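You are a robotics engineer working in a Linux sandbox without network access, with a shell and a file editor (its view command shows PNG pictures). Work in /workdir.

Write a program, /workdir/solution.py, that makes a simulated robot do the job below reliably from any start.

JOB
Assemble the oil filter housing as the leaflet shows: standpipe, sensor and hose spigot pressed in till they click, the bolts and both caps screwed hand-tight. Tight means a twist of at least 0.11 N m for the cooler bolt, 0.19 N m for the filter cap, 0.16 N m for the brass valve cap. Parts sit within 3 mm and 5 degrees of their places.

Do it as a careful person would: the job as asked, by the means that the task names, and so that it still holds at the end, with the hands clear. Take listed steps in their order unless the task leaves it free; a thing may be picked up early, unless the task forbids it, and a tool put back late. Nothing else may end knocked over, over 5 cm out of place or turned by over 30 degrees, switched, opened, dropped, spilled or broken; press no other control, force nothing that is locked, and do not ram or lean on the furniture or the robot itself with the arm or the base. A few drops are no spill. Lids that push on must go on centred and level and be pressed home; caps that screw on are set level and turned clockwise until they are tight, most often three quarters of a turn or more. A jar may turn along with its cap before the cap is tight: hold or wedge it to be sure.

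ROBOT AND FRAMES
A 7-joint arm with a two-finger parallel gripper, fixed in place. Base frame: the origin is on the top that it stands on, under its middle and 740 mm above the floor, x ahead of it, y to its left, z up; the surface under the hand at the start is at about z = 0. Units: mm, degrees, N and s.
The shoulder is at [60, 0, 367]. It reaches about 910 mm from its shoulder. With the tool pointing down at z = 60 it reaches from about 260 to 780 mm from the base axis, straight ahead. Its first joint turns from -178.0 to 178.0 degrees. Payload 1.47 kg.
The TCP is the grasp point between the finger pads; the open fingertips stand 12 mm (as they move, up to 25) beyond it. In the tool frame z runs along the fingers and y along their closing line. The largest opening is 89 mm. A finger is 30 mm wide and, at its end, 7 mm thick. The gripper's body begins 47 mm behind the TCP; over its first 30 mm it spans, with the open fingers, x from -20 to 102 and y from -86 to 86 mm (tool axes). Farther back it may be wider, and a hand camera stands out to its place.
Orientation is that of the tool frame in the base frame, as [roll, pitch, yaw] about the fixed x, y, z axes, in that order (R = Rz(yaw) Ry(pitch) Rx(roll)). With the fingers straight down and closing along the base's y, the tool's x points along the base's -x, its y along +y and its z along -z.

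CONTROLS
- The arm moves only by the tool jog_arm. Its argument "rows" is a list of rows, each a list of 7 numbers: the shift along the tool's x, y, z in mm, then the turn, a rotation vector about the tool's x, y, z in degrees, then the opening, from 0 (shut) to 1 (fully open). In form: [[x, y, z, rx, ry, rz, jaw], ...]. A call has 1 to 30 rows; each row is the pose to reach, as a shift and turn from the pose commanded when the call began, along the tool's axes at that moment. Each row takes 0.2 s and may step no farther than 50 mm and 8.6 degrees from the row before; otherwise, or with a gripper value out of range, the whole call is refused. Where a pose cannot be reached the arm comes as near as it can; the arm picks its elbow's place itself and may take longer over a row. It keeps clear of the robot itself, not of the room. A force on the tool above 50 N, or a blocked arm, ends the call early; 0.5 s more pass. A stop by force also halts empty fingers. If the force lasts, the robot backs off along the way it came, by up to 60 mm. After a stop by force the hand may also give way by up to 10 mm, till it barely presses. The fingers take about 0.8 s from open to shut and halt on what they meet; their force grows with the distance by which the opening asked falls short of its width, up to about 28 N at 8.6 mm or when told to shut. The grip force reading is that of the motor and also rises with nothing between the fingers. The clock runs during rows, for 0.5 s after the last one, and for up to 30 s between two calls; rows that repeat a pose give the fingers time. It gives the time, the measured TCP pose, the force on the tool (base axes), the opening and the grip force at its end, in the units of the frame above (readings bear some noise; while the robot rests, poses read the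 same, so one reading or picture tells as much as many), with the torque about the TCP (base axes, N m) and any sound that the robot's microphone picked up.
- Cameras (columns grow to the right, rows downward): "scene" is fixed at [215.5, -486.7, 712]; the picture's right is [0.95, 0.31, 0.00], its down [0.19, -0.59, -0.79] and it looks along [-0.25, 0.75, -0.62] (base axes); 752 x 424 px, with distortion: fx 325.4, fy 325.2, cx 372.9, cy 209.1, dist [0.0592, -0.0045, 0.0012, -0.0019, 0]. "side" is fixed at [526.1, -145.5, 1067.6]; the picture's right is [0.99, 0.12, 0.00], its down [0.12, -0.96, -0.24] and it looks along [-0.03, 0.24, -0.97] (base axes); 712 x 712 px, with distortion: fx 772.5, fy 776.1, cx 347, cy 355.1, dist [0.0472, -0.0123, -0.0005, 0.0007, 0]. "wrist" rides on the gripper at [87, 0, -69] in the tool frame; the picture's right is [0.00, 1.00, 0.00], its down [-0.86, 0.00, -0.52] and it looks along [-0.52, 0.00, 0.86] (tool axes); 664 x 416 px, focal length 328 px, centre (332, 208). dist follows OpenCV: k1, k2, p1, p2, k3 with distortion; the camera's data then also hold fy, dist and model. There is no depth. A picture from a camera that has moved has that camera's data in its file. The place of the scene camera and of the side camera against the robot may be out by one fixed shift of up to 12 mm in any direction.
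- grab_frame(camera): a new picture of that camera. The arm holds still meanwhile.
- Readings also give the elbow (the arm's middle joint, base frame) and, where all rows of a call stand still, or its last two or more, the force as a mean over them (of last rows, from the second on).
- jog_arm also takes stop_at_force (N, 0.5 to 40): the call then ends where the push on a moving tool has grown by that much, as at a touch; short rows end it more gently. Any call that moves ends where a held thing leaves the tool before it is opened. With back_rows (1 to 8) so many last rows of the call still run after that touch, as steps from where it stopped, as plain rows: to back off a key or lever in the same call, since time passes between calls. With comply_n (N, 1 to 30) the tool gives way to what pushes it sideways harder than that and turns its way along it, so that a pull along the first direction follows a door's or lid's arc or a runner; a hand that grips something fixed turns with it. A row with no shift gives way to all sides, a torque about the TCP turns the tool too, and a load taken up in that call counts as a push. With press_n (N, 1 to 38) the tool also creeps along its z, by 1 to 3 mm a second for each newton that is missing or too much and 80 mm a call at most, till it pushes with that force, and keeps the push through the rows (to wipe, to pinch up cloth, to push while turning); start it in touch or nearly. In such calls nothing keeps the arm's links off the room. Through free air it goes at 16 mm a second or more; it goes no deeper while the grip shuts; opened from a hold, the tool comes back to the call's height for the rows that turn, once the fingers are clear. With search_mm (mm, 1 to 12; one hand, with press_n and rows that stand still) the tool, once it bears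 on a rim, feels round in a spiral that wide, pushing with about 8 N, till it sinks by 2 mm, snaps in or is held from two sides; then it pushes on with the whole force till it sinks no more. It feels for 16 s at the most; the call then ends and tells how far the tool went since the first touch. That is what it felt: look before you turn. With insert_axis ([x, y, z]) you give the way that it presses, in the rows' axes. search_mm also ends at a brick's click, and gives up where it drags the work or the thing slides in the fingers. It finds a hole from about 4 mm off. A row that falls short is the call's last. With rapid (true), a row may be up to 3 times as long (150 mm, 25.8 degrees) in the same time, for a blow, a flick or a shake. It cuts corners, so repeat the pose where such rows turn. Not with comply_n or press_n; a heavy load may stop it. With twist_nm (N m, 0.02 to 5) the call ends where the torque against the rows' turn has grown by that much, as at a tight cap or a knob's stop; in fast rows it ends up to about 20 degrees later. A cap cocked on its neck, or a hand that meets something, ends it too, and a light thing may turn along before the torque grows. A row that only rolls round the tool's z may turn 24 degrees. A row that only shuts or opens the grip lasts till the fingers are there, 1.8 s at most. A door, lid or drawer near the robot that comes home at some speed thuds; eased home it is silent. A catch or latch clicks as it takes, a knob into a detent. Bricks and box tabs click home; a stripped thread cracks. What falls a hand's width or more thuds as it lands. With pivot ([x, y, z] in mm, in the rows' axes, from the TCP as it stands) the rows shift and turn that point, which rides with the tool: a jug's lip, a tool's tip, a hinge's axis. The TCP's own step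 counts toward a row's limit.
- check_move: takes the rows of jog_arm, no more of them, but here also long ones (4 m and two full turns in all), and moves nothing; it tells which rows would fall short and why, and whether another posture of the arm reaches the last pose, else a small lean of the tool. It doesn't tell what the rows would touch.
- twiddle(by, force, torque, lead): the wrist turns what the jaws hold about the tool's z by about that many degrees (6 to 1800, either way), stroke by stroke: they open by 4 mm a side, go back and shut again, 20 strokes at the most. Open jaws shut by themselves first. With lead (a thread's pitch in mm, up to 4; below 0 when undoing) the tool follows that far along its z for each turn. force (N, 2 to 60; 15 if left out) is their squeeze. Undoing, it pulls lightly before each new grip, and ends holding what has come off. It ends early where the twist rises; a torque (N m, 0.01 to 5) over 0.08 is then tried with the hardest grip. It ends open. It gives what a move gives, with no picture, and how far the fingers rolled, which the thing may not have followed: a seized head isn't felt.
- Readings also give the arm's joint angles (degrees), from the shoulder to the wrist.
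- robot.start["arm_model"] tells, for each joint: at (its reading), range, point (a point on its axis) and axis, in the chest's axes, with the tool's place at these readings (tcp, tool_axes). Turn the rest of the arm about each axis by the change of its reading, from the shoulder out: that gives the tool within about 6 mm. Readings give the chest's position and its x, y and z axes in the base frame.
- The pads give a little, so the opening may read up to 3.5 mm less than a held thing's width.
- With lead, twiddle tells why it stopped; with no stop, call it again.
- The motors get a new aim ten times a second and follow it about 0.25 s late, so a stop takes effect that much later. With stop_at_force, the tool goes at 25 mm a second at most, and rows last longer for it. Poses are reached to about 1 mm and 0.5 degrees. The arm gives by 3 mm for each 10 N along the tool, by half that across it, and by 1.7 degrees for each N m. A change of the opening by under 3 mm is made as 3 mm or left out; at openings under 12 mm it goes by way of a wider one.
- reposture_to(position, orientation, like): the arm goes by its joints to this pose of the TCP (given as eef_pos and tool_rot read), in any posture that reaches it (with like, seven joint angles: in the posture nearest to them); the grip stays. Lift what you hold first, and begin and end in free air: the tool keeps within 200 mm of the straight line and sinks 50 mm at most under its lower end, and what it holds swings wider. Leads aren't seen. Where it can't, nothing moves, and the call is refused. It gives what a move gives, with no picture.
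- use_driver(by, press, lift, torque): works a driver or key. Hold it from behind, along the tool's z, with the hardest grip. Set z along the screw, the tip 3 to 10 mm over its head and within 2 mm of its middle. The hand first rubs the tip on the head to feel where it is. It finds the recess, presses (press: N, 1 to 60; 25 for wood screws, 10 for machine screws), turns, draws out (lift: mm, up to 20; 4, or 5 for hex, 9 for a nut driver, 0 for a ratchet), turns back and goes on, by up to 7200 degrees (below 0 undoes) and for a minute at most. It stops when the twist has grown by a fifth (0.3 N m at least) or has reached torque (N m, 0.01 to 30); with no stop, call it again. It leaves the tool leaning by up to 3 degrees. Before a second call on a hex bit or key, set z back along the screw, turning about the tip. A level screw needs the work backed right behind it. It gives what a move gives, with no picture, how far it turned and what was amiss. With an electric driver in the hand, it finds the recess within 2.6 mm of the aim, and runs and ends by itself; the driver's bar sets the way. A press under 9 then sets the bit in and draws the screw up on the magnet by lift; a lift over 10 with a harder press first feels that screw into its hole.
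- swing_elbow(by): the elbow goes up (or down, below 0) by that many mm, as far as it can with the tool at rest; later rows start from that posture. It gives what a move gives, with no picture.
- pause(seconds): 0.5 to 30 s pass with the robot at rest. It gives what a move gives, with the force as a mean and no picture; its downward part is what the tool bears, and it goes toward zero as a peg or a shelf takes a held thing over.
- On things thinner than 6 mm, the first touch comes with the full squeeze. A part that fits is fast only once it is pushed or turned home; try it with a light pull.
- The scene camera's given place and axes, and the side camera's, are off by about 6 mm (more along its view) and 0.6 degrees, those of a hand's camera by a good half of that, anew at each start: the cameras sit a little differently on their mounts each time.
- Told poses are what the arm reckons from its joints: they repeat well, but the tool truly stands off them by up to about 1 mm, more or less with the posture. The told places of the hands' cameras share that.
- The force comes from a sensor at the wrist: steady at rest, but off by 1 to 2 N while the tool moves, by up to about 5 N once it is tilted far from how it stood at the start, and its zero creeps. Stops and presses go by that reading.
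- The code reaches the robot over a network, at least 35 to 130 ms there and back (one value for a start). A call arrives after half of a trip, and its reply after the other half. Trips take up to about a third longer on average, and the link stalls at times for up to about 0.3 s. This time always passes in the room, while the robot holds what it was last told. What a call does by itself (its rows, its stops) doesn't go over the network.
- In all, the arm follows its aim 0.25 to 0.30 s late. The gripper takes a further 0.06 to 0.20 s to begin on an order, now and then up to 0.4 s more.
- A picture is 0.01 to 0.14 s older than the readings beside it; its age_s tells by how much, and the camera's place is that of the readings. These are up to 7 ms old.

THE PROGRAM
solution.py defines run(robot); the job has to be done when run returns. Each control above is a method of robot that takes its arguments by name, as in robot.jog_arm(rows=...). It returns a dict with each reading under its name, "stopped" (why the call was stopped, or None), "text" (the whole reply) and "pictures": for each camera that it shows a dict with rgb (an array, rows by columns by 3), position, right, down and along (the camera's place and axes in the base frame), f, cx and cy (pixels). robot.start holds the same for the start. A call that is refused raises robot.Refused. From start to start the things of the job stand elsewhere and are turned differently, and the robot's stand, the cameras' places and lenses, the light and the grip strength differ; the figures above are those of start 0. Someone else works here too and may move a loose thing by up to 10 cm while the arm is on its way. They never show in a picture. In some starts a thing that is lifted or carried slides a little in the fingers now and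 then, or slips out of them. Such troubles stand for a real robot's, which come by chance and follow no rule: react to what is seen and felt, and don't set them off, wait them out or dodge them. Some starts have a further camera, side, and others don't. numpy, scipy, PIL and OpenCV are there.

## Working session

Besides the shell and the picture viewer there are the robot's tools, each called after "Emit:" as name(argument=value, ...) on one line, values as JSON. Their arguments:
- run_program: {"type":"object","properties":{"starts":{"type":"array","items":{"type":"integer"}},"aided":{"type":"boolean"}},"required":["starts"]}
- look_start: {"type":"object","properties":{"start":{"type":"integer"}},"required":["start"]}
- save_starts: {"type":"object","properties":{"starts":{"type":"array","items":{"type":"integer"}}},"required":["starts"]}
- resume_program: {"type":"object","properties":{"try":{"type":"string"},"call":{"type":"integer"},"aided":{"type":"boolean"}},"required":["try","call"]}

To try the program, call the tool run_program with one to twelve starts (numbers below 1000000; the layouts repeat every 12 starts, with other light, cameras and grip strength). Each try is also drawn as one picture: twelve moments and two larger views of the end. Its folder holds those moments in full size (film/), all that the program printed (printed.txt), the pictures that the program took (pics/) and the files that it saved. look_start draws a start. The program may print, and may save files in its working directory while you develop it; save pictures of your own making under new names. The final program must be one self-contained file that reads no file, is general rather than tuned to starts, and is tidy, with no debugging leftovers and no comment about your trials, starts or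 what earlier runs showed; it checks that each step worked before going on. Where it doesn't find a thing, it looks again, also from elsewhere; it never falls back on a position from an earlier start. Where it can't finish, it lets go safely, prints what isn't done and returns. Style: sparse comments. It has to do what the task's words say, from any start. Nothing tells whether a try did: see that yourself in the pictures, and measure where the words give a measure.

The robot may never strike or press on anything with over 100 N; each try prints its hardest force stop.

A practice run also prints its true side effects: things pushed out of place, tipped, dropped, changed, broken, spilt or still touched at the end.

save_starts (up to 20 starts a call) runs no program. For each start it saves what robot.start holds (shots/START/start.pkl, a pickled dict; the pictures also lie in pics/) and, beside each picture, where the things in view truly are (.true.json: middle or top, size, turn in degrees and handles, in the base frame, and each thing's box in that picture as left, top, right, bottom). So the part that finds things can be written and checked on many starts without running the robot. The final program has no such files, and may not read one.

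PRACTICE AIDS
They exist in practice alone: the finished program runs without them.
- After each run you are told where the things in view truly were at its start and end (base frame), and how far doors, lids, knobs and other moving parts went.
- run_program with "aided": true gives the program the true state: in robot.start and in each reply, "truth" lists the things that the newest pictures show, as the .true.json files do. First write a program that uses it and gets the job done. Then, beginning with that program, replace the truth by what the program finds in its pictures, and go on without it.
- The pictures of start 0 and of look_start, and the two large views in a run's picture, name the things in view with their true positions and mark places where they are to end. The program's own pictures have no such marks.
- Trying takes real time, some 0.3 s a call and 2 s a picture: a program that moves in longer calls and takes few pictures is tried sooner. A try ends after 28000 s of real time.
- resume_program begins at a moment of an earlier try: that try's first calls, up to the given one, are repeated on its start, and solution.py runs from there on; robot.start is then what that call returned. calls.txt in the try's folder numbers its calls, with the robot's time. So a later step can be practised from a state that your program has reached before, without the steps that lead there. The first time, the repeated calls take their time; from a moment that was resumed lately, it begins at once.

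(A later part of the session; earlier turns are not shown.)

```bash
cd /workdir && ls && wc -l src/* && cat build.py
```

```text
build.py
carve.py
dev.py
ed.py
head.py
kin0.py
meas.py
mon.sh
pics
runs
shots
show.py
solution.py
src
src_bak1
src_bak2
src_bak3
src_bak4
src_bak5
start0
t_bolts.py
t_det.py
t_draw.py
t_end.py
t_feat.py
t_fetch.py
t_ik.py
t_ins.py
t_lean.py
t_map.py
t_odd.py
t_plan.py
t_prof.py
t_rand.py
t_route.py
t_seq.py
t_short.py
t_station.py
t_stress.py
t_tmp.py
t_why.py
t_worlds.py
tr.py
util.py
v
x_e1.py
x_e2.py
x_find.py
x_lab.py
x_noise.py
x_stress.py
x_survey.py
x_try.py
   164 src/a_base.py
   288 src/b_world.py
   317 src/c_motion.py
   303 src/d_vision.py
   304 src/e_parts.py
   184 src/f_arm.py
   321 src/g_find.py
   428 src/h_plan.py
   468 src/j_job.py
    46 src/y_debug.py
  2823 total
import glob,sys
final='final' in sys.argv
extra=[a for a in sys.argv[1:] if a.endswith('.py')]
fs=sorted(glob.glob('/workdir/src/*.py'))
s=''.join(open(f).read() for f in fs+extra)
if final: s=''.join(l for l in s.splitlines(True) if not l.rstrip().endswith('#DBG')).rstrip()+'\n'
compile(s,'solution.py','exec')
open('/workdir/solution.py','w').write(s); print(len(s.splitlines()),'lines')
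## Session 6
Bolt grips need a fine grid (0.5). Full run costs ~120 s CPU.
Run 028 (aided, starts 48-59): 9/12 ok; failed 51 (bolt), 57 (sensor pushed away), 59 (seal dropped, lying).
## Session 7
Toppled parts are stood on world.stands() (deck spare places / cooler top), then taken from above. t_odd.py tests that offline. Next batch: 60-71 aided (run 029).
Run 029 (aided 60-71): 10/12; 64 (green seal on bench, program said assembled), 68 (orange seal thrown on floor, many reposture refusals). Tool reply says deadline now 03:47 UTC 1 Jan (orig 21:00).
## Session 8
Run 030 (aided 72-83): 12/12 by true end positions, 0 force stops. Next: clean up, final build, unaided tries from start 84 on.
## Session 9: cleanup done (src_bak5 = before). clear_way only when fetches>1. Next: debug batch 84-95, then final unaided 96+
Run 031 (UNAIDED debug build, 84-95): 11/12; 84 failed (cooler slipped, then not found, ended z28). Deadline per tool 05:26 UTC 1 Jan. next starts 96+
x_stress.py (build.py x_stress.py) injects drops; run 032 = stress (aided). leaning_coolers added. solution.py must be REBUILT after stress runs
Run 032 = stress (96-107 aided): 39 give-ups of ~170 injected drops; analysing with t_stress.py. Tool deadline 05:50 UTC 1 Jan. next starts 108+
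```

```bash
cd /workdir && cp -r src src_bak6 && cat src/j_job.py
```

```text
# ---------------------------------------------------------------- the job

ORDER = (*SEALS, "cooler", "bolt", "sensor", "spigot", "standpipe", "piston", "spring", "brass cap",
         "filter", "filter cap")

# How far under their width the fingers are told to close on soft parts.
SOFT = {"orange seal": 7, "green seal": 5, "spring": 3}

# How far above its rest a part may be stopped and still be in its seat.
SLACK = {"orange seal": 9, "green seal": 9, "cooler": 9.5, "bolt": 7, "sensor": 5, "spigot": 5, "standpipe": 4,
         "piston": 6.5, "spring": 4, "brass cap": 6, "filter": 6, "filter cap": 5}

# How much more is allowed when a hole is felt to hold the part.
SLIDE = 5.0

# Pressed parts: the most force, and whether they click.
PRESSES = {"sensor": (43, True), "spigot": (43, True), "standpipe": (43, True),
           "cooler": (10, False), "filter": (12, False)}

# The width and the height at which the piston is pinched upright: by its stub, and again under the spring.
PINCHES = {"piston": (7, 66), "spring": (14, 55)}

# Screwed parts: pitch, torque, and the width and height on the part at which the fingertips hold it.
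THREADS = {"bolt": (1.25, 0.16, 14, 21.5), "brass cap": (1.5, 0.23, 26, 25), "filter cap": (3.0, 0.27, 32, 71.5)}


class Job:
    def __init__(self, robot):
        self.world = World()
        self.arm = Arm(robot, self.world)
        self.scout = Scout(self.arm, self.world)
        self.planner = Planner(self.arm, self.world)
        self.taken, self.fetches = None, 0

    def assemble(self):
        self.scout.take_stock(self.scout.find_station())
        for kind in ORDER:
            troubles = 0
            for _ in range(12 * NEEDED[kind] + 6):
                if not self.world.open_seats(kind) or troubles > 6 + 2 * NEEDED[kind]:
                    break
                try:
                    self.advance(kind)
                except (Failed, ValueError) as trouble:
                    print(f"{kind}: {trouble}")
                    say("TROUBLE", kind, trouble)  #DBG
                    troubles += 1
                    self.recover(trouble)
            if self.world.open_seats(kind):
                raise Failed(f"the {kind} could not be fitted")

    def advance(self, kind):
        """Take one part to its seat and fasten it, or else bring one to where that can be done."""
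        planner = self.planner
        parts, seats = self.scout.locate(kind), self.world.open_seats(kind)
        target = stage = seats[0]
        if kind == "bolt" and len(seats) > 1:
            # The tilted hand cannot reach every hole; a bolt then waits in another one to be taken from above.
            costs = [planner.access(kind, seat) for seat in seats]
            target = seats[np.argmax(costs)]
            stage = target if max(costs) < min(costs) + 3 else seats[np.argmin(costs)]
        for part, seat in itertools.product(parts, seats):
            if seat.holds(part):
                part.pos[:2] = seat.part.pos[:2] if seat.round else part.pos[:2]
                waiting = seat is not target and stage is not target and part.misses < 2
                goal = target if waiting else seat
                move = planner.pick(part, goal, True) if waiting or part.setbacks > 1 else None
                if move is None:
                    return self.fasten(part, seat)
                return self.fasten(self.insert(self.take(part, move, seat.round), goal), goal)
        plans = []
        for part in parts:
            for seat in self.next_seats(part, stage if part.lying else target) if part.misses < 2 else ():
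                move = planner.pick(part, seat)
                if move is not None and move.cost < 7.5 + 2 * self.fetches + 20 * (not part.lying):
                    plans.append((move.cost - 5 * (not part.lying) + 2 * part.misses, part, seat, move))
        if not plans:
            return self.fetch(parts, stage)
        _, part, seat, move = min(plans, key=lambda p: p[0])
        say("PLAN", kind, round(move.cost, 1), "lean", round(angle(move.grip.held.axis, -UP)), "to", self.world.housing.local(seat.part.pos), "stage" * (seat is not target))  #DBG
        placed = self.insert(self.take(part, move), seat)
        self.fetches = 0
        if seat is target:
            self.fasten(placed, seat)

    def next_seats(self, part, seat):
        """Where a part is to go next: one that has fallen over is stood up first."""
        return self.world.stands(part.kind) if part.lying and part.kind not in USUALLY_LYING else [seat]

    def fetch(self, parts, seat):
        """Move a part that cannot be taken well where it lies."""
        planner = self.planner
        self.fetches += 1
        moves = [(planner.snatch(p) if p.kind != "cooler" and p.axis[2] > -0.7 and p.misses < 4 else None, p)
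                 for p in parts]
        move, part = min(moves, key=lambda m: (m[0].cost if m[0] else 20) + 2 * m[1].misses)
        if self.fetches > 1 and any(self.clear_way(part, goal) for goal in self.next_seats(part, seat)[:1]):
            return
        plan = planner.drag(part) if cost_of(move) > 4 + 2 * self.fetches or self.fetches % 3 == 0 else None
        if plan is not None and part.misses < 6:
            say("DRAG", part.kind, plan[1], round(plan[0].cost, 1))  #DBG
            return self.drag(part, *plan)
        if move is None:
            self.scout.doubt(part)
            raise Failed("the part is out of the hand's reach")
        say("SNATCH", part.kind, round(move.cost, 1), "width", move.grip.width, move.opening, move.grip.held.middle)  #DBG
        self.take(part, move)
        self.put_down(seat)

    def clear_way(self, part, seat):
        """Move a loose part aside that keeps the hand from a part or from its seat. Tells whether there was one."""
        planner = self.planner
        blockers = planner.blockers(part, seat)
        for other in blockers:
            say("BLOCKER", other.kind, "of", part.kind, len(blockers))  #DBG
            if not self.scout.inspect(other):
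                self.scout.lose(other)
                return True
            move = planner.snatch(other) if other.misses < 3 else None
            if move is None:
                continue
            moved = [other.posed(spot + UP * other.middle[2], other.R) for spot in planner.free_spots(other, 10)]
            spots = [p.middle * (1, 1, 0) for p in moved if planner.supposing(blockers, [p]).hindrance(part, seat) < 9]
            if spots:
                self.take(other, move)
                self.put_down(self.world.open_seats(other.kind)[0], spots[:4])
                return True
        return False

    def approach(self, part, move, seated=False):
        """Go over a part, see that it is still there, and shift the move to where it is now."""
        arm = self.arm
        wide = min(OPEN, max(move.opening + 30, 50))
        arm.set_gap(wide if arm_clearance(move.q[None], self.world.solids(), hand_balls(wide))[0] > 5 else move.opening)
        arm.go(move.q)
        arm.slide(move.points[0], move.R)
        part.inspected = False
        found = self.scout.confirm(part, arm.view())
        if found is None and not part.misses:
            part.misses += 0.5
            raise Failed("the part is not seen where it was")
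        part.misses += 1
        if found is not None and not seated:
            T = found.R @ part.R.T if part.kind == "cooler" else swing(part.axis, found.axis)
            end = found.middle + T @ (move.points[-1] - part.middle)
            move.R, move.points = T @ move.R, move.points + (end - move.points[-1])
            part.pos, part.R = found.pos, found.R
        arm.opening = move.opening
        arm.slide(move.points[0], move.R, rest=3)

    def descend(self, move, step=3.0, force=5.0):
        """Follow a move down. Returns how far above its end the tool was stopped."""
        arm = self.arm
        if not arm.lower(move.points[2], 5.0, 7.0):
            arm.lower(move.points[3], step, force)
        return arm.p[2] - move.points[3][2]

    def take(self, part, move, seated=False):
        """Grip a part and lift it."""
        arm, width = self.arm, move.grip.width
        self.approach(part, move, seated)
        if self.descend(move) > 2.5:
            arm.back_out(move)
            self.scout.review(part.middle)
            raise Failed("the fingers met something on the way down")
        p, R = arm.p, arm.R
        arm.set_gap(width - SOFT.get(part.kind, width))
        say("shut", arm.gap, "of", width, arm.reply["finger_force"], arm.force, "at", p - move.points[3])  #DBG
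        if not max(width - 4.5 - 2 * (part.kind in SOFT), arm.opening + 0.7) < arm.gap < width + 3:
            if arm.gap < arm.opening + 0.7:
                self.scout.doubt(part)
            arm.set_gap(max(move.opening, arm.gap + 6))
            arm.back_out(move)
            raise Failed("the fingers did not close on the part")
        if seated and part.kind in THREADS and arm.lower(move.points[2], 1.5, 6.0):
            # It has caught its thread.
            arm.slide(p)
            arm.call("twiddle", by=-1800, lead=-THREADS[part.kind][0])
            say("undone", arm.reply["stopped"], arm.reply.get("fingers rolled"), arm.p - p, arm.gap, arm.q)  #DBG
            arm.aim = (arm.p, arm.R)
            arm.set_gap(0)
            p, R = np.array([*arm.p[:2], p[2]]), arm.R
        held = Part(part.kind, R.T @ (part.pos - p), R.T @ part.R)
        if abs(held.axis[1]) < 0.7:
            middle = held.middle * (1, 0, 1)
            held.R = swing(held.axis, held.axis * (1, 0, 1)) @ held.R
            held.pos = middle - held.axis * held.length / 2
        grip = Grip(held, arm.gap)
        self.world.parts.remove(part)
        arm.load, arm.clicked, self.taken = held, False, (part, Move(grip, R, move.points, move.q))
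        arm.back_out(move)
        say("lifted", arm.gap, arm.force)  #DBG
        return grip

    def let_go(self, move):
        arm = self.arm
        arm.relax()
        held, arm.load = arm.load, None
        part = held.moved(arm.p + arm.R @ held.pos, arm.R @ held.R)
        arm.set_gap(max(arm.gap, GRIPPED[held.kind][2] * (held.kind in SOFT)) + 8.5)
        arm.back_out(move)
        return part

    def put_down(self, seat, spots=()):
        """Lay the held part on a free spot, the way it lay when it was taken."""
        arm, (part, taking) = self.arm, self.taken
        move = self.planner.lay_down(part, taking, self.next_seats(part, seat), spots)
        if move is None:
            raise Failed("there is no free spot on the bench")
        arm.go(move.q)
        arm.slide(move.points[0], move.R)
        self.descend(move, 2.0, 4.0)
        part = self.let_go(move)
        say("put down", part.middle, move.cost)  #DBG
        self.world.parts.append(settled(part))

    def drag(self, part, move, shift):
        """Press the shut fingertips on a part and slide it."""
        arm = self.arm
        self.approach(part, move)
        move.points[3, 2] -= 4
        if self.descend(move, 1.0, 3.0) < 10:
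            self.bear_down(16 if part.kind == "cooler" else 4.5, lambda: arm.p[2] < move.points[3][2] - 1)
            arm.slide(arm.aim[0] + shift, step=3, stop_at_force=25)
            say("dragged", arm.reply["stopped"], arm.force)  #DBG
            move.points += (arm.p - move.points[3]) * (1, 1, 0)
        arm.back_out(move)
        self.scout.lose(part, (part.middle + arm.p) / 2)

    def insert(self, grip, seat):
        """Bring the held part to its seat and let it go there."""
        arm, kind = self.arm, grip.held.kind
        move = self.planner.place(grip, seat)
        if move is None:
            raise Failed("there is no way to the seat with this grip")
        arm.go(move.q)
        arm.slide(move.points[0], move.R)
        if abs(arm.gap - grip.width) > 2.5:
            raise Failed("the part has shifted in the fingers")
        short = self.descend(move, 1.5, 3.0 if kind in SOFT else 5.0)
        say("inserted", kind, "short", round(short, 1), "foot", self.world.housing.local(arm.p + arm.R @ grip.held.pos), arm.force)  #DBG
        if SLACK[kind] < short < seat.mouth - seat.part.pos[2] + 9 and seat.mouth and kind not in (*SEALS, "cooler"):
            short = self.hop_round(move) if kind == "bolt" else self.rub_round(move)
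            say("searched", round(short, 1), self.world.housing.local(arm.p + arm.R @ grip.held.pos), arm.force, arm.reply["stopped"])  #DBG
        if short > SLACK[kind]:
            arm.relax()
            arm.back_out(move)
            raise Failed("the part did not go into its seat")
        if kind == "piston" and seat.mouth:
            self.bear_down(15, lambda: arm.p[2] < move.points[3][2] + 0.2)
        self.let_go(move)
        part = seat.part.moved(seat.part.pos, seat.part.R)
        self.world.parts.append(part)
        return part

    def hop_round(self, move):
        """Set the held bolt down on places round the aim till it sinks in. Returns how far it is short."""
        arm, ahead = self.arm, turn(UP * yaw_of(move.R[:, 2]))
        above = arm.p[2] + 2.5
        for offset in np.vstack([ring(6)[[0, 3, 1, 4, 5, 2]], ring(11) * 2]) @ ahead.T * 1.7:
            end = move.points[3] + offset
            arm.jog([(np.array([*xy[:2], above]), move.R) for xy in (arm.aim[0], end, end)])
            arm.lower(end, 1.2, 4.0)
            if arm.p[2] - end[2] < SLACK["bolt"]:
                break
        return arm.p[2] - end[2]

    def rub_round(self, move):
        """Rub the held part round the aim till it sinks in. Returns how far it is short."""
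        arm = self.arm
        stop = arm.jog([arm.aim] * 3, press_n=9, search_mm=6, insert_axis=(arm.aim[1].T @ -UP).tolist())
        off = arm.p - move.points[3]
        return off[2] - SLIDE * ("two sides" in (stop or "")) if norm(off[:2]) < 7 else np.inf

    def fasten(self, part, seat):
        """Press or screw a part home, and make sure that it is."""
        kind = part.kind
        part.inspected = False
        part.setbacks += 1
        if kind in THREADS:
            self.screw(part)
        elif kind in SEALS:
            self.push_in(part)
        elif kind in PINCHES:
            self.straighten(part)
        else:
            self.press(part)
        part.pos[2], part.stray = HEIGHTS[kind][1], False
        if kind in (*SEALS, "cooler", "spring"):
            self.see_seated(part, seat)
        part.fitted = True
        say("FITTED", kind, off_truth(self.arm, part), "t", self.arm.reply["t"])  #DBG

    def see_seated(self, part, seat):
        if not self.scout.inspect(part):
            self.scout.lose(part)
            raise Failed("the part is not in its seat")
        part.inspected = True
        skew = 0 if seat.round else abs((yaw_of(part.R[:, 0]) - self.world.housing.yaw + 90) % 180 - 90)
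        say("seated", part.kind, part.pos - seat.part.pos, round(skew, 2))  #DBG
        if norm((part.pos - seat.part.pos)[:2]) > 2 + 0.4 * part.setbacks or skew > 2:
            raise Failed("the part sits askew")

    def come_over(self, part, tips, gap, turning=False):
        arm = self.arm
        move, arc = self.planner.overhead(part, tips, gap, turning)
        arm.set_gap(gap)
        arm.go(move.q)
        arm.slide(move.points[0], move.R)
        return move, arc

    def touch(self, part):
        """Lower the shut fingertips on a part. Returns how far it stands above its home."""
        arm = self.arm
        top = np.array([*part.pos[:2], HEIGHTS[part.kind][1] + part.length + tip_of(0)])
        arm.set_gap(0)
        if arm.gap > 3:
            arm.set_gap(arm.gap + 14)
            return np.inf
        if arm.p[2] < top[2] + 13 or not arm.lower(top + UP * 10, 5.0):
            arm.lower(top - UP * 3.5, 1.0, 3.0)
        say("top", round(arm.p[2] - top[2], 1))  #DBG
        return arm.p[2] - top[2]

    def bear_down(self, most, done):
        """Push down in small steps till that force is reached or done() holds, giving way to forces from the side."""
        arm = self.arm
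        log = []  #DBG
        zero = np.clip(arm.force, -2, 2)
        for _ in range(45):
            if arm.force[2] > most or done():
                break
            step = (arm.force - zero) * (0.18, 0.18, 0) - UP * (2.0 if arm.force[2] < 12 else 1.3)
            stop = arm.slide(arm.aim[0] + step, rest=2)
            log.append(f"{arm.p[2] - tip_of(arm.gap):.1f}:{arm.force[2]:.0f}/{norm(arm.force[:2]):.0f}" + "!" * bool(stop))  #DBG
            if stop:
                break
        say("bear", " ".join(log), "heard" * arm.clicked)  #DBG

    def press(self, part):
        """Press a part home with the shut fingertips."""
        arm = self.arm
        most, clicks = PRESSES[part.kind]
        home = HEIGHTS[part.kind][1] + part.length + tip_of(0)
        move, _ = self.come_over(part, home - tip_of(0) - 1, 0.0)
        if -2 < self.touch(part) < 9:
            self.bear_down(most, lambda: arm.p[2] < home - 2
                           or (arm.clicked if clicks else arm.p[2] < home + 0.6 and arm.force[2] > 6))
        firm, aim = arm.force[2] > (most - 4 if clicks else 5), arm.aim[0]
        for offset in ring(4) * 3.5:
            if clicks and firm and not arm.clicked and arm.slide(aim + offset, step=2, rest=1):
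                break
        height = arm.p[2] - home
        arm.relax()
        arm.back_out(move)
        clicked = clicks and arm.clicked
        if not (clicked or firm) or not -2 < height < (2.5 if clicked or not clicks else 0.5 + 0.4 * part.setbacks):
            raise Failed("the part did not go home")

    def push_in(self, part):
        """Take a seal by its sides and push it down till it is home; pressed on its top it would only squash."""
        arm, width = self.arm, GRIPPED[part.kind][2]
        top = HEIGHTS[part.kind][1] + part.length
        move, _ = self.come_over(part, DECK + 1.5, width + 8)
        for attempt in range(5):
            height = self.touch(part)
            if attempt == 4 or not 0.9 < height < 7:
                break
            arm.slide(arm.p + UP * 5)
            arm.set_gap(width + 8)
            if not arm.lower(np.array([*part.pos[:2], top + height - 5.5 + tip_of(width)]), 2.0):
                arm.set_gap(0)
                say("pinch", arm.gap)  #DBG
                self.bear_down(28, lambda: arm.gap < 6 or arm.p[2] - tip_of(arm.gap) < DECK + 1.8)
                arm.relax()
                arm.set_gap(width + 8)
            arm.slide(np.array([*part.pos[:2], top + 10 + tip_of(width)]), step=8, rest=1)
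        arm.back_out(move)
        if abs(height) > 2.2:
            part.stray = True
            raise Failed("the part did not go home")

    def straighten(self, part):
        """Pinch the piston from two sides in turn, so that it stands upright; the width tells that it is home."""
        arm, (width, height) = self.arm, PINCHES[part.kind]
        move, arc = self.come_over(part, height, 24.0, True)
        gaps = []
        for roll in (0, min(arc, 90)) * bool(self.descend(move) < 2):
            arm.slide(move.points[3], turn(-UP * roll) @ move.R, rest=1)
            arm.set_gap(width - 3)
            gaps.append(arm.gap)
            arm.set_gap(24)
        say("straightened", gaps)  #DBG
        arm.back_out(move)
        if not gaps or not width - 2.3 < gaps[-1] < width + 2.5:
            raise Failed("the part does not stand in its seat")

    def screw(self, part):
        """Turn a part down till it is tight."""
        arm, kind = self.arm, part.kind
        pitch, torque, width, height = THREADS[kind]
        rest, home = HEIGHTS[kind][:2]
        move, arc = self.come_over(part, part.pos[2] + height, width + 12, True)
        stop, turns, most = None, 0.0, 0.0
        if self.descend(move) < 2:
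            arm.set_gap(0)
            say("screw grip", arm.gap, arm.force, "arc", arc, arm.q)  #DBG
            if width - 4 < arm.gap < width * 1.16 + 2:
                most = (rest - home) / pitch + 2.5
        while turns < most:
            reply = arm.call("twiddle", by=arc, force=15, torque=torque, lead=pitch)
            say("twiddle", reply.get("fingers rolled"), reply["stopped"], arm.p - move.points[3], arm.force, reply["moment"], arm.gap, arm.q[6])  #DBG
            arm.aim, arm.opening, stop = (arm.p, arm.R), arm.gap, reply["stopped"]
            if stop:
                break
            turns += max(reply.get("fingers rolled", arc), arc / 4) / 360
            down = min(turns * pitch, part.pos[2] - home)
            arm.slide(move.points[3] - UP * down, move.R if arc < 360 else swing(arm.R[:, 2], -UP) @ arm.R, rest=1)
        arm.set_gap(width + 12)
        arm.slide(np.array([*part.pos[:2], rest + part.length + 4 + tip_of(0)]), step=10, rest=1)
        height = self.touch(part) if "twist" in (stop or "") else np.inf
        arm.back_out(move)
        if abs(height) > 2:
            raise Failed("the part did not screw down")

    def recover(self, trouble):
        """Get the hand empty after a step has failed."""
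        arm = self.arm
        for _ in range(2):
            if arm.load is not None and isinstance(trouble, Dropped):
                self.scout.lose(arm.load, trouble.where, trouble.spread)
                arm.load = None
                arm.set_gap(arm.gap + 20)
            if arm.load is not None:
                try:
                    self.put_down(self.world.open_seats(arm.load.kind)[-1])
                except Failed as more:
                    trouble = more
        if arm.load is not None:
            raise Failed(f"the {arm.load.kind} could not be put down")

    def leave(self):
        """Take the hand well clear."""
        arm = self.arm
        if arm.load is not None:
            arm.lower(arm.p * (1, 1, 0), 5.0)
            arm.load = None
        arm.set_gap(max(arm.gap + 20, 50))
        arm.slide(arm.aim[0] + UP * np.clip(260 - arm.p[2], 1, 120), stop_at_force=10)


def run(robot):
    job = Job(robot)
    try:
        resume(job)  #DBG
        job.assemble()
        print("The oil filter housing is assembled.")
    except Exception as trouble:
        import traceback; traceback.print_exc()  #DBG
        left = [kind for kind in ORDER if len(job.world.fitted(kind)) < NEEDED[kind]]
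        print(f"Stopped: {trouble}. Not done: {', '.join(left)}.")
    try:
        job.leave()
        say("END cpu", round(time.process_time()), "t", job.arm.reply["t"], "pictures", len(KEPT))  #DBG
    except Failed as trouble:
        print(f"The hand could not be taken clear: {trouble}.")
```

```bash
cd /workdir && cat src/g_find.py
```

```text
# ---------------------------------------------------------------- looking for things

NEEDED = {"cooler": 1, "filter cap": 1, "filter": 1, "standpipe": 1, "brass cap": 1, "sensor": 1, "orange seal": 2,
          "green seal": 2, "spring": 1, "spigot": 1, "piston": 1, "bolt": 4}


class Scout:
    """Keeps the world's picture of the bench up to date."""

    def __init__(self, arm, world):
        self.arm, self.world = arm, world
        self.look = arm.look
        self.hints, self.ghosts = [], []

    def find_station(self):
        """Find the rack, the housing and the leaflet, and calibrate the hand camera."""
        arm, world = self.arm, self.world
        views = []
        for rack in self.rack_guesses():
            world.rack, world.housing = rack, Place(rack.at([-160, 85, 0]), rack.yaw)
            try:
                views = [self.look(world.housing.at([60, 0, 30]), 420, upper=120)]
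            except Failed:
                continue
            score, housing = spot_housing(views[0], world.housing)
            if score > 0.7:
                break
        else:
            raise Failed("the housing was not found")
        _, pos, R = register(views[0], housing_outline(), housing, 8, (0, -2, 2), [])
        world.housing = housing = Place(pos[:2], yaw_of(R[:, 0]))
        views.append(self.look(housing.at([-60, 115, 10]), 430, (30, 15, 45), upper=120,
                               prefer=lambda axes: 2 * (1 - abs(axes[:, 0] @ housing.R[:, 0]))))
        world.leaflet = find_leaflet(views, housing, world.housing_solids() + STAND)
        close = []
        for slants in ((0, 15, 30), (35, 25, 15), (35, 25, 15), (35, 25, 15), (10, 25, 0)):
            close.append(self.look(housing.at([-15, -20, DECK]), 225, slants, avoid=close,
                                   prefer=lambda axes: sum(2 * max(0, axes[:, 0] @ v.axes[:, 0]) ** 2 for v in close)))
        arm.mount, world.housing = calibrate(close, housing, world.housing_solids()[-1:])
        views += close + [self.look(world.rack.at([81, 78, RACK_TOP]), 270)]
        for view in views:
            view.remount(arm.mount)
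        world.rack = fit_rack(views, world.rack, world.housing_solids() + STAND, 40)
        say("station", world.housing.origin, world.housing.yaw)  #DBG
        return views

    def rack_guesses(self):
        """Where the rack may be: first by the fixed cameras, then by a look round with the hand."""
        pictures = self.arm.robot.start["pictures"]
        for camera in sorted(pictures):
            score, place = spot_rack(self.arm.make_view(pictures[camera], camera))
            if score > 0.7:
                yield place
        for bearing in (0, 45, 90, -45, -90):
            self.world.rack = self.world.housing = None
            try:
                views = [self.look(heading(bearing) * 520, 620, (15, 30), upper=120), self.arm.view("scene")]
            except Failed:
                continue
            for view in views:
                score, place = spot_rack(view)
                if score > 0.6:
                    yield place

    def missing(self, kinds):
        return [k for k in kinds if sum(p.kind == k for p in self.world.parts) < NEEDED[k]]

    def around(self, part):
        return [s for s in self.world.solids([part]) if s.distance(part.middle) < 250]

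    def weigh(self, part, views, solids=None, least=0.5):
        """Fit a part to the nearest of the pictures that should show it."""
        solids = self.around(part) if solids is None else solids
        views = sorted(views, key=lambda v: norm(v.eye - part.middle))
        views = [v for v in views if norm(v.eye - part.middle) < 480 and v.shows(v.project(part.middle), -20)
                 and rating(v, part, solids)[1] > least][:5]
        if not views:
            return part.moved(part.pos, part.R)
        stereo = max(angle(a.eye - part.middle, b.eye - part.middle) for a in views for b in views) > 20
        found = refine(views, part, solids, 2.5 if stereo else 0.7, 9 if part.lying and stereo else 0.1)
        rested = self.rested(found)
        if rested is not None:
            found = refine(views, rested, solids, 0.05, 0.1, (2, 1.5, 1.2))
        found.views = views
        return found

    def rested(self, part):
        """A part put down exactly on the level floor that it nearly rests on, or None."""
        if part.kind == "cooler":
            return settled(part) if 0.6 < angle(part.axis, UP) < 2.5 and part.pos[2] < 4 else None
        floors = {self.world.floor(part.pos + part.axis * s) for s in np.linspace(0, part.length, 4)}
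        rise = 90 - angle(part.axis, UP)
        if not part.lying or len(floors) > 1 or (part.kind != "bolt" and abs(rise - LYING[part.kind]) > 5):
            return None
        R = frame(heading(yaw_of(part.axis), rise if part.kind == "bolt" else LYING[part.kind]), UP)
        rested = resting(part.kind, part.middle, part.length / 2, R, floors.pop())
        return rested if abs(rested.middle[2] - part.middle[2]) < 2.5 else None

    def plausible(self, part):
        """Whether a part could lie there: in nothing else, on something, and not ruled out before."""
        balls = part.balls()
        points = balls[:, :3] @ part.R.T + part.pos
        if part.kind == "cooler":
            # It pushes loose parts aside, or rests on them.
            fixed = self.world.solids([p for p in self.world.parts if not p.fitted])
            return -3.5 < clearance(points, balls[:, 3], fixed).min() < 25 and self.trusted(part)
        room = clearance(points, balls[:, 3], self.world.solids([part], cup=False))
        return (-7.0 if part.kind in ("piston", "spring") else -3.5) < room.min() < 4.5 and self.trusted(part)

    def trusted(self, part):
        return sum(g.kind == part.kind and norm(g.middle - part.middle) < 10 for g in self.ghosts) < 2

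    def examine(self, part, count=2, views=()):
        """Add pictures of a part from near, from across its axis if it lies."""
        across, views = np.cross(UP, part.axis), list(views)
        for _ in range(count):
            try:
                views.append(self.look(part.middle, 205 + part.radius, (25, 10, 38), avoid=views, upper=part.radius + 3,
                                       prefer=lambda axes: 2.5 * (across @ across * 0.42 - abs(axes[:, 2] @ across))))
            except Failed:
                break
        return views

    def match(self, part, views, stray=False):
        """The best fit to these pictures near a part's pose; a stray part may be turned any way."""
        solids, guesses = self.around(part), [part]
        for view in views:
            guesses.append(search(view, part, 6, solids))
        if part.kind == "bolt" and part.lying:
            for rise, flip in ((15, 0), (-15, 0), (0, 180)):
                R = frame(heading(yaw_of(part.axis) + flip, rise), UP)
                guesses.append(search(views[0], part.posed(part.middle, R), 6, solids))
        found = max((self.weigh(guess, views, solids) for guess in guesses), key=lambda p: p.score)
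        if stray and part.kind != "cooler" and len(views) > 1:
            other = tumbled(views, part, solids)
            say("tumbled", round(found.score, 2), round(other.score, 2), round(angle(other.axis, found.axis)), "tilt", round(angle(other.axis, UP)), off_truth(self.arm, other))  #DBG
            if other.score > found.score + 0.05:
                found, other.views = other, views
        return found

    def inspect(self, part):
        """Look at a known part again. Tells whether it is still there, and brings its pose up to date."""
        views = self.examine(part, 3 if part.stray else 1 + part.lying)
        if not views:
            return True
        found = self.match(part, views, part.stray)
        if found.score < 0.75:
            views = self.examine(part, 1, views)
            found = self.match(part, views, part.stray)
        say("inspected", part.kind, round(found.score, 2), found.middle - part.middle, "rise", round(90 - angle(found.axis, UP)), off_truth(self.arm, found))  #DBG
        if found.score < (0.53 if norm(found.middle - part.middle) < 2.5 else 0.62):
            return False
        part.pos, part.R, part.score, part.views = found.pos, found.R, found.score, found.views
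        return True

    def confirm(self, part, view):
        """The part as a picture taken just before the grip shows it, or None if it is not there."""
        solids = self.around(part)
        if rating(view, part, solids)[1] < 0.45:
            say("confirm: not in view")  #DBG
            return part
        guesses = [part, search(view, part, 5, solids)]
        found = max((refine([view], guess, solids, 0.05) for guess in guesses), key=lambda p: p.score)
        say("confirm", part.kind, round(found.score, 2), found.middle - part.middle, round(angle(found.axis, part.axis), 1))  #DBG
        if found.score < 0.5 or (part.lying and norm(found.middle - part.middle) > 3):
            return None
        if part.lying or part.kind == "cooler":
            found = refine([view] + part.views[:2], part if part.lying else found, solids, 0.05, 0.1, (2.5, 1.5, 1.2))
        return found

    def review(self, where):
        """Make sure of the loose parts round a point at which the hand has met something."""
        for part in [p for p in self.world.parts if not p.fitted and norm(p.middle - where) < 200]:
            if not self.inspect(part):
                self.lose(part)

    def lose(self, part, where=None, spread=0.0):
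        """Forget where a part is, but for a place to begin looking."""
        self.world.parts = [p for p in self.world.parts if p is not part]
        self.hints.append((part.kind, part.middle if where is None else where, spread))

    def doubt(self, part):
        """Forget a part that was not where it seemed to be; the second time, that place is ruled out."""
        self.ghosts.append(part)
        self.lose(part)

    def locate(self, kind):
        """The loose parts of a kind, at least one; whatever has been lost is looked for first."""
        for attempt in range(5):
            for part in self.world.loose(kind):
                if not part.inspected:
                    part.inspected = self.inspect(part)
                    if not part.inspected:
                        self.lose(part)
            while self.hints:
                lost, where, spread = self.hints.pop()
                self.survey([lost], [], where * (1, 1, 0), 140 + min(spread, 150), True)
            if not self.world.loose(kind):
                self.survey([kind], [], unusual=True)
            if self.world.loose(kind) and all(p.inspected for p in self.world.loose(kind)):
                return self.world.loose(kind)
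            if attempt and not self.world.loose(kind):
                break
        raise Failed(f"no {kind} was found")

    def take_stock(self, views):
        """Find all parts: first those that stand in the rack, then the rest."""
        for kind, seats in RACK_SEATS.items():
            for seat in seats:
                found = self.weigh(Part(kind, self.world.rack.at(seat), np.eye(3)), views)
                if found.score > 0.74 and norm(found.pos - self.world.rack.at(seat)) < 5:
                    self.accept(found)
        self.survey(list(NEEDED), views)

    def accept(self, part, inspected=False, stray=False):
        say("found", part.kind, round(part.score, 2), len(part.views), part.middle, off_truth(self.arm, part))  #DBG
        part.inspected = not stray and (inspected or (not part.lying and part.kind != "cooler"))
        part.stray = stray
        self.world.parts.append(part)

    def survey(self, kinds, views, centre=None, reach=640, unusual=False):
        """Look over the bench, or round a point, until all parts of these kinds are known."""
        world = self.world
        cells, worth = self.cells(centre, reach)
        patience = 10 if centre is None else 3
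        centre = world.housing.origin if centre is None else centre
        views, done, leads, doubtful = list(views), 0, [], []
        for _ in range(45):
            for view in views[done:]:
                worth *= np.where(self.covered(view, cells), 0.12, 1.0)
                for kind in self.missing(kinds) * unusual:
                    self.find_seated(kind, views)
                for kind in self.missing(kinds):
                    leads += candidates(view, kind, world, centre, reach, unusual)
                    leads = self.sift(leads, views, kind, unusual)
            done = len(views)
            if not self.missing(kinds):
                return
            leads = [p for p in leads if p.kind in self.missing(kinds) and self.plausible(p)
                     and all(p.kind != d.kind or norm(p.middle - d.middle) > 10 for d in doubtful)]
            best = max(leads, key=lambda p: p.score, default=None)
            density = np.exp(-(norm(cells[:, None] - cells) / 110) ** 2) @ worth * np.sqrt(worth)
            if best is not None and patience and best.score > (0.7 if density.max() > 0.8 else 0.56):
                leads.remove(best)
                close = self.examine(best)
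                views += close
                found = self.match(best, close, unusual) if close else best
                say("examined", found.kind, round(best.score, 2), round(found.score, 2), found.middle)  #DBG
                if found.score > 0.72 and self.plausible(found):
                    self.accept(found, True, unusual)
                else:
                    doubtful += [found, best.moved(best.pos, best.R)]
                    patience -= 1
            elif density.max() > 0.12:
                target = cells[density.argmax()]
                worth[norm(cells - target) < 40] *= 0.3
                try:
                    views.append(self.look(target, min(330, 200 + reach / 2), upper=3))
                except Failed:
                    worth[norm(cells - target) < 70] = 0
            else:
                break
        for part in sorted(doubtful, key=lambda p: -p.score):
            if part.score > (0.58 if reach > 300 else 0.66) and self.missing([part.kind]) and self.plausible(part):
                self.accept(part, True, unusual)

    def find_seated(self, kind, views):
        """Look whether a part stands in one of the seats that should be empty."""
        for seat in self.world.open_seats(kind):
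            part = seat.part
            if any(map(seat.holds, self.world.loose(kind))):
                continue
            if any(norm(v.eye - part.middle) < 330 and rating(v, part, self.around(part))[1] > 0.3 for v in views):
                found = self.weigh(part, views, least=0.3)
                say("seat", kind, round(found.score, 2), found.pos - part.pos)  #DBG
                if found.score > 0.7 and norm(found.pos - part.pos) < 3 and self.trusted(found):
                    self.accept(found, True, kind in SEALS)

    def sift(self, leads, views, kind, unusual):
        """Weigh the new leads of a kind against all pictures, and take the sure ones as found."""
        keep = [p for p in leads if p.kind != kind]
        for part in sorted((p for p in leads if p.kind == kind), key=lambda p: -p.score):
            known = any(p.kind == kind and norm(p.middle - part.middle) < 4 and p.axis @ part.axis > 0.9 for p in keep)
            if part.score < 0.5 or known:
                continue
            if not part.views:
                part = self.weigh(part, views)
            if part.score < 0.5 or not self.plausible(part):
                continue
            if part.score > (0.8 if len(part.views) > 1 else 0.88) and self.missing([kind]):
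                self.accept(part, False, unusual)
            else:
                keep.append(part)
        return keep

    def cells(self, centre, reach):
        """Points where a part could lie, and how much each is worth a look."""
        world = self.world
        if centre is None:
            local = level_grid((-570, -360), (541, 361), 30, 0).reshape(-1, 3)
            cells, spread = world.housing.at(local), norm(local / (470, 290, 1))
        else:
            cells = level_grid(centre - reach, centre + reach + 1, 25, 0).reshape(-1, 3)
            spread = norm((cells - centre)[:, :2]) / reach * 1.25
        cells[:, 2] = [world.floor(c) + 10 for c in cells]
        keep = (clearance(cells, 0.0, world.solids()) > 4) & (spread < 1.35) & (norm(cells - SHOULDER) < 1050)
        if world.leaflet is not None:
            x, y, _ = world.leaflet.local(cells).T
            keep &= (y < 0) | (np.abs(x) > LEAFLET[0] / 2)
        return cells[keep], np.exp(-spread[keep] ** 4)

    def covered(self, view, cells):
        around = cells[:, None] + ring(4) * 14
        seen = view.shows(view.project(around), 12).all(1) & (norm(cells - view.eye) < 430)
        if seen.any():
            solids = self.world.solids()
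            inside = clearance(around[seen], 0.0, solids) < 2
            seen[seen] = (~hidden(around[seen], view.eye, solids) | inside).all(1)
        return seen
```

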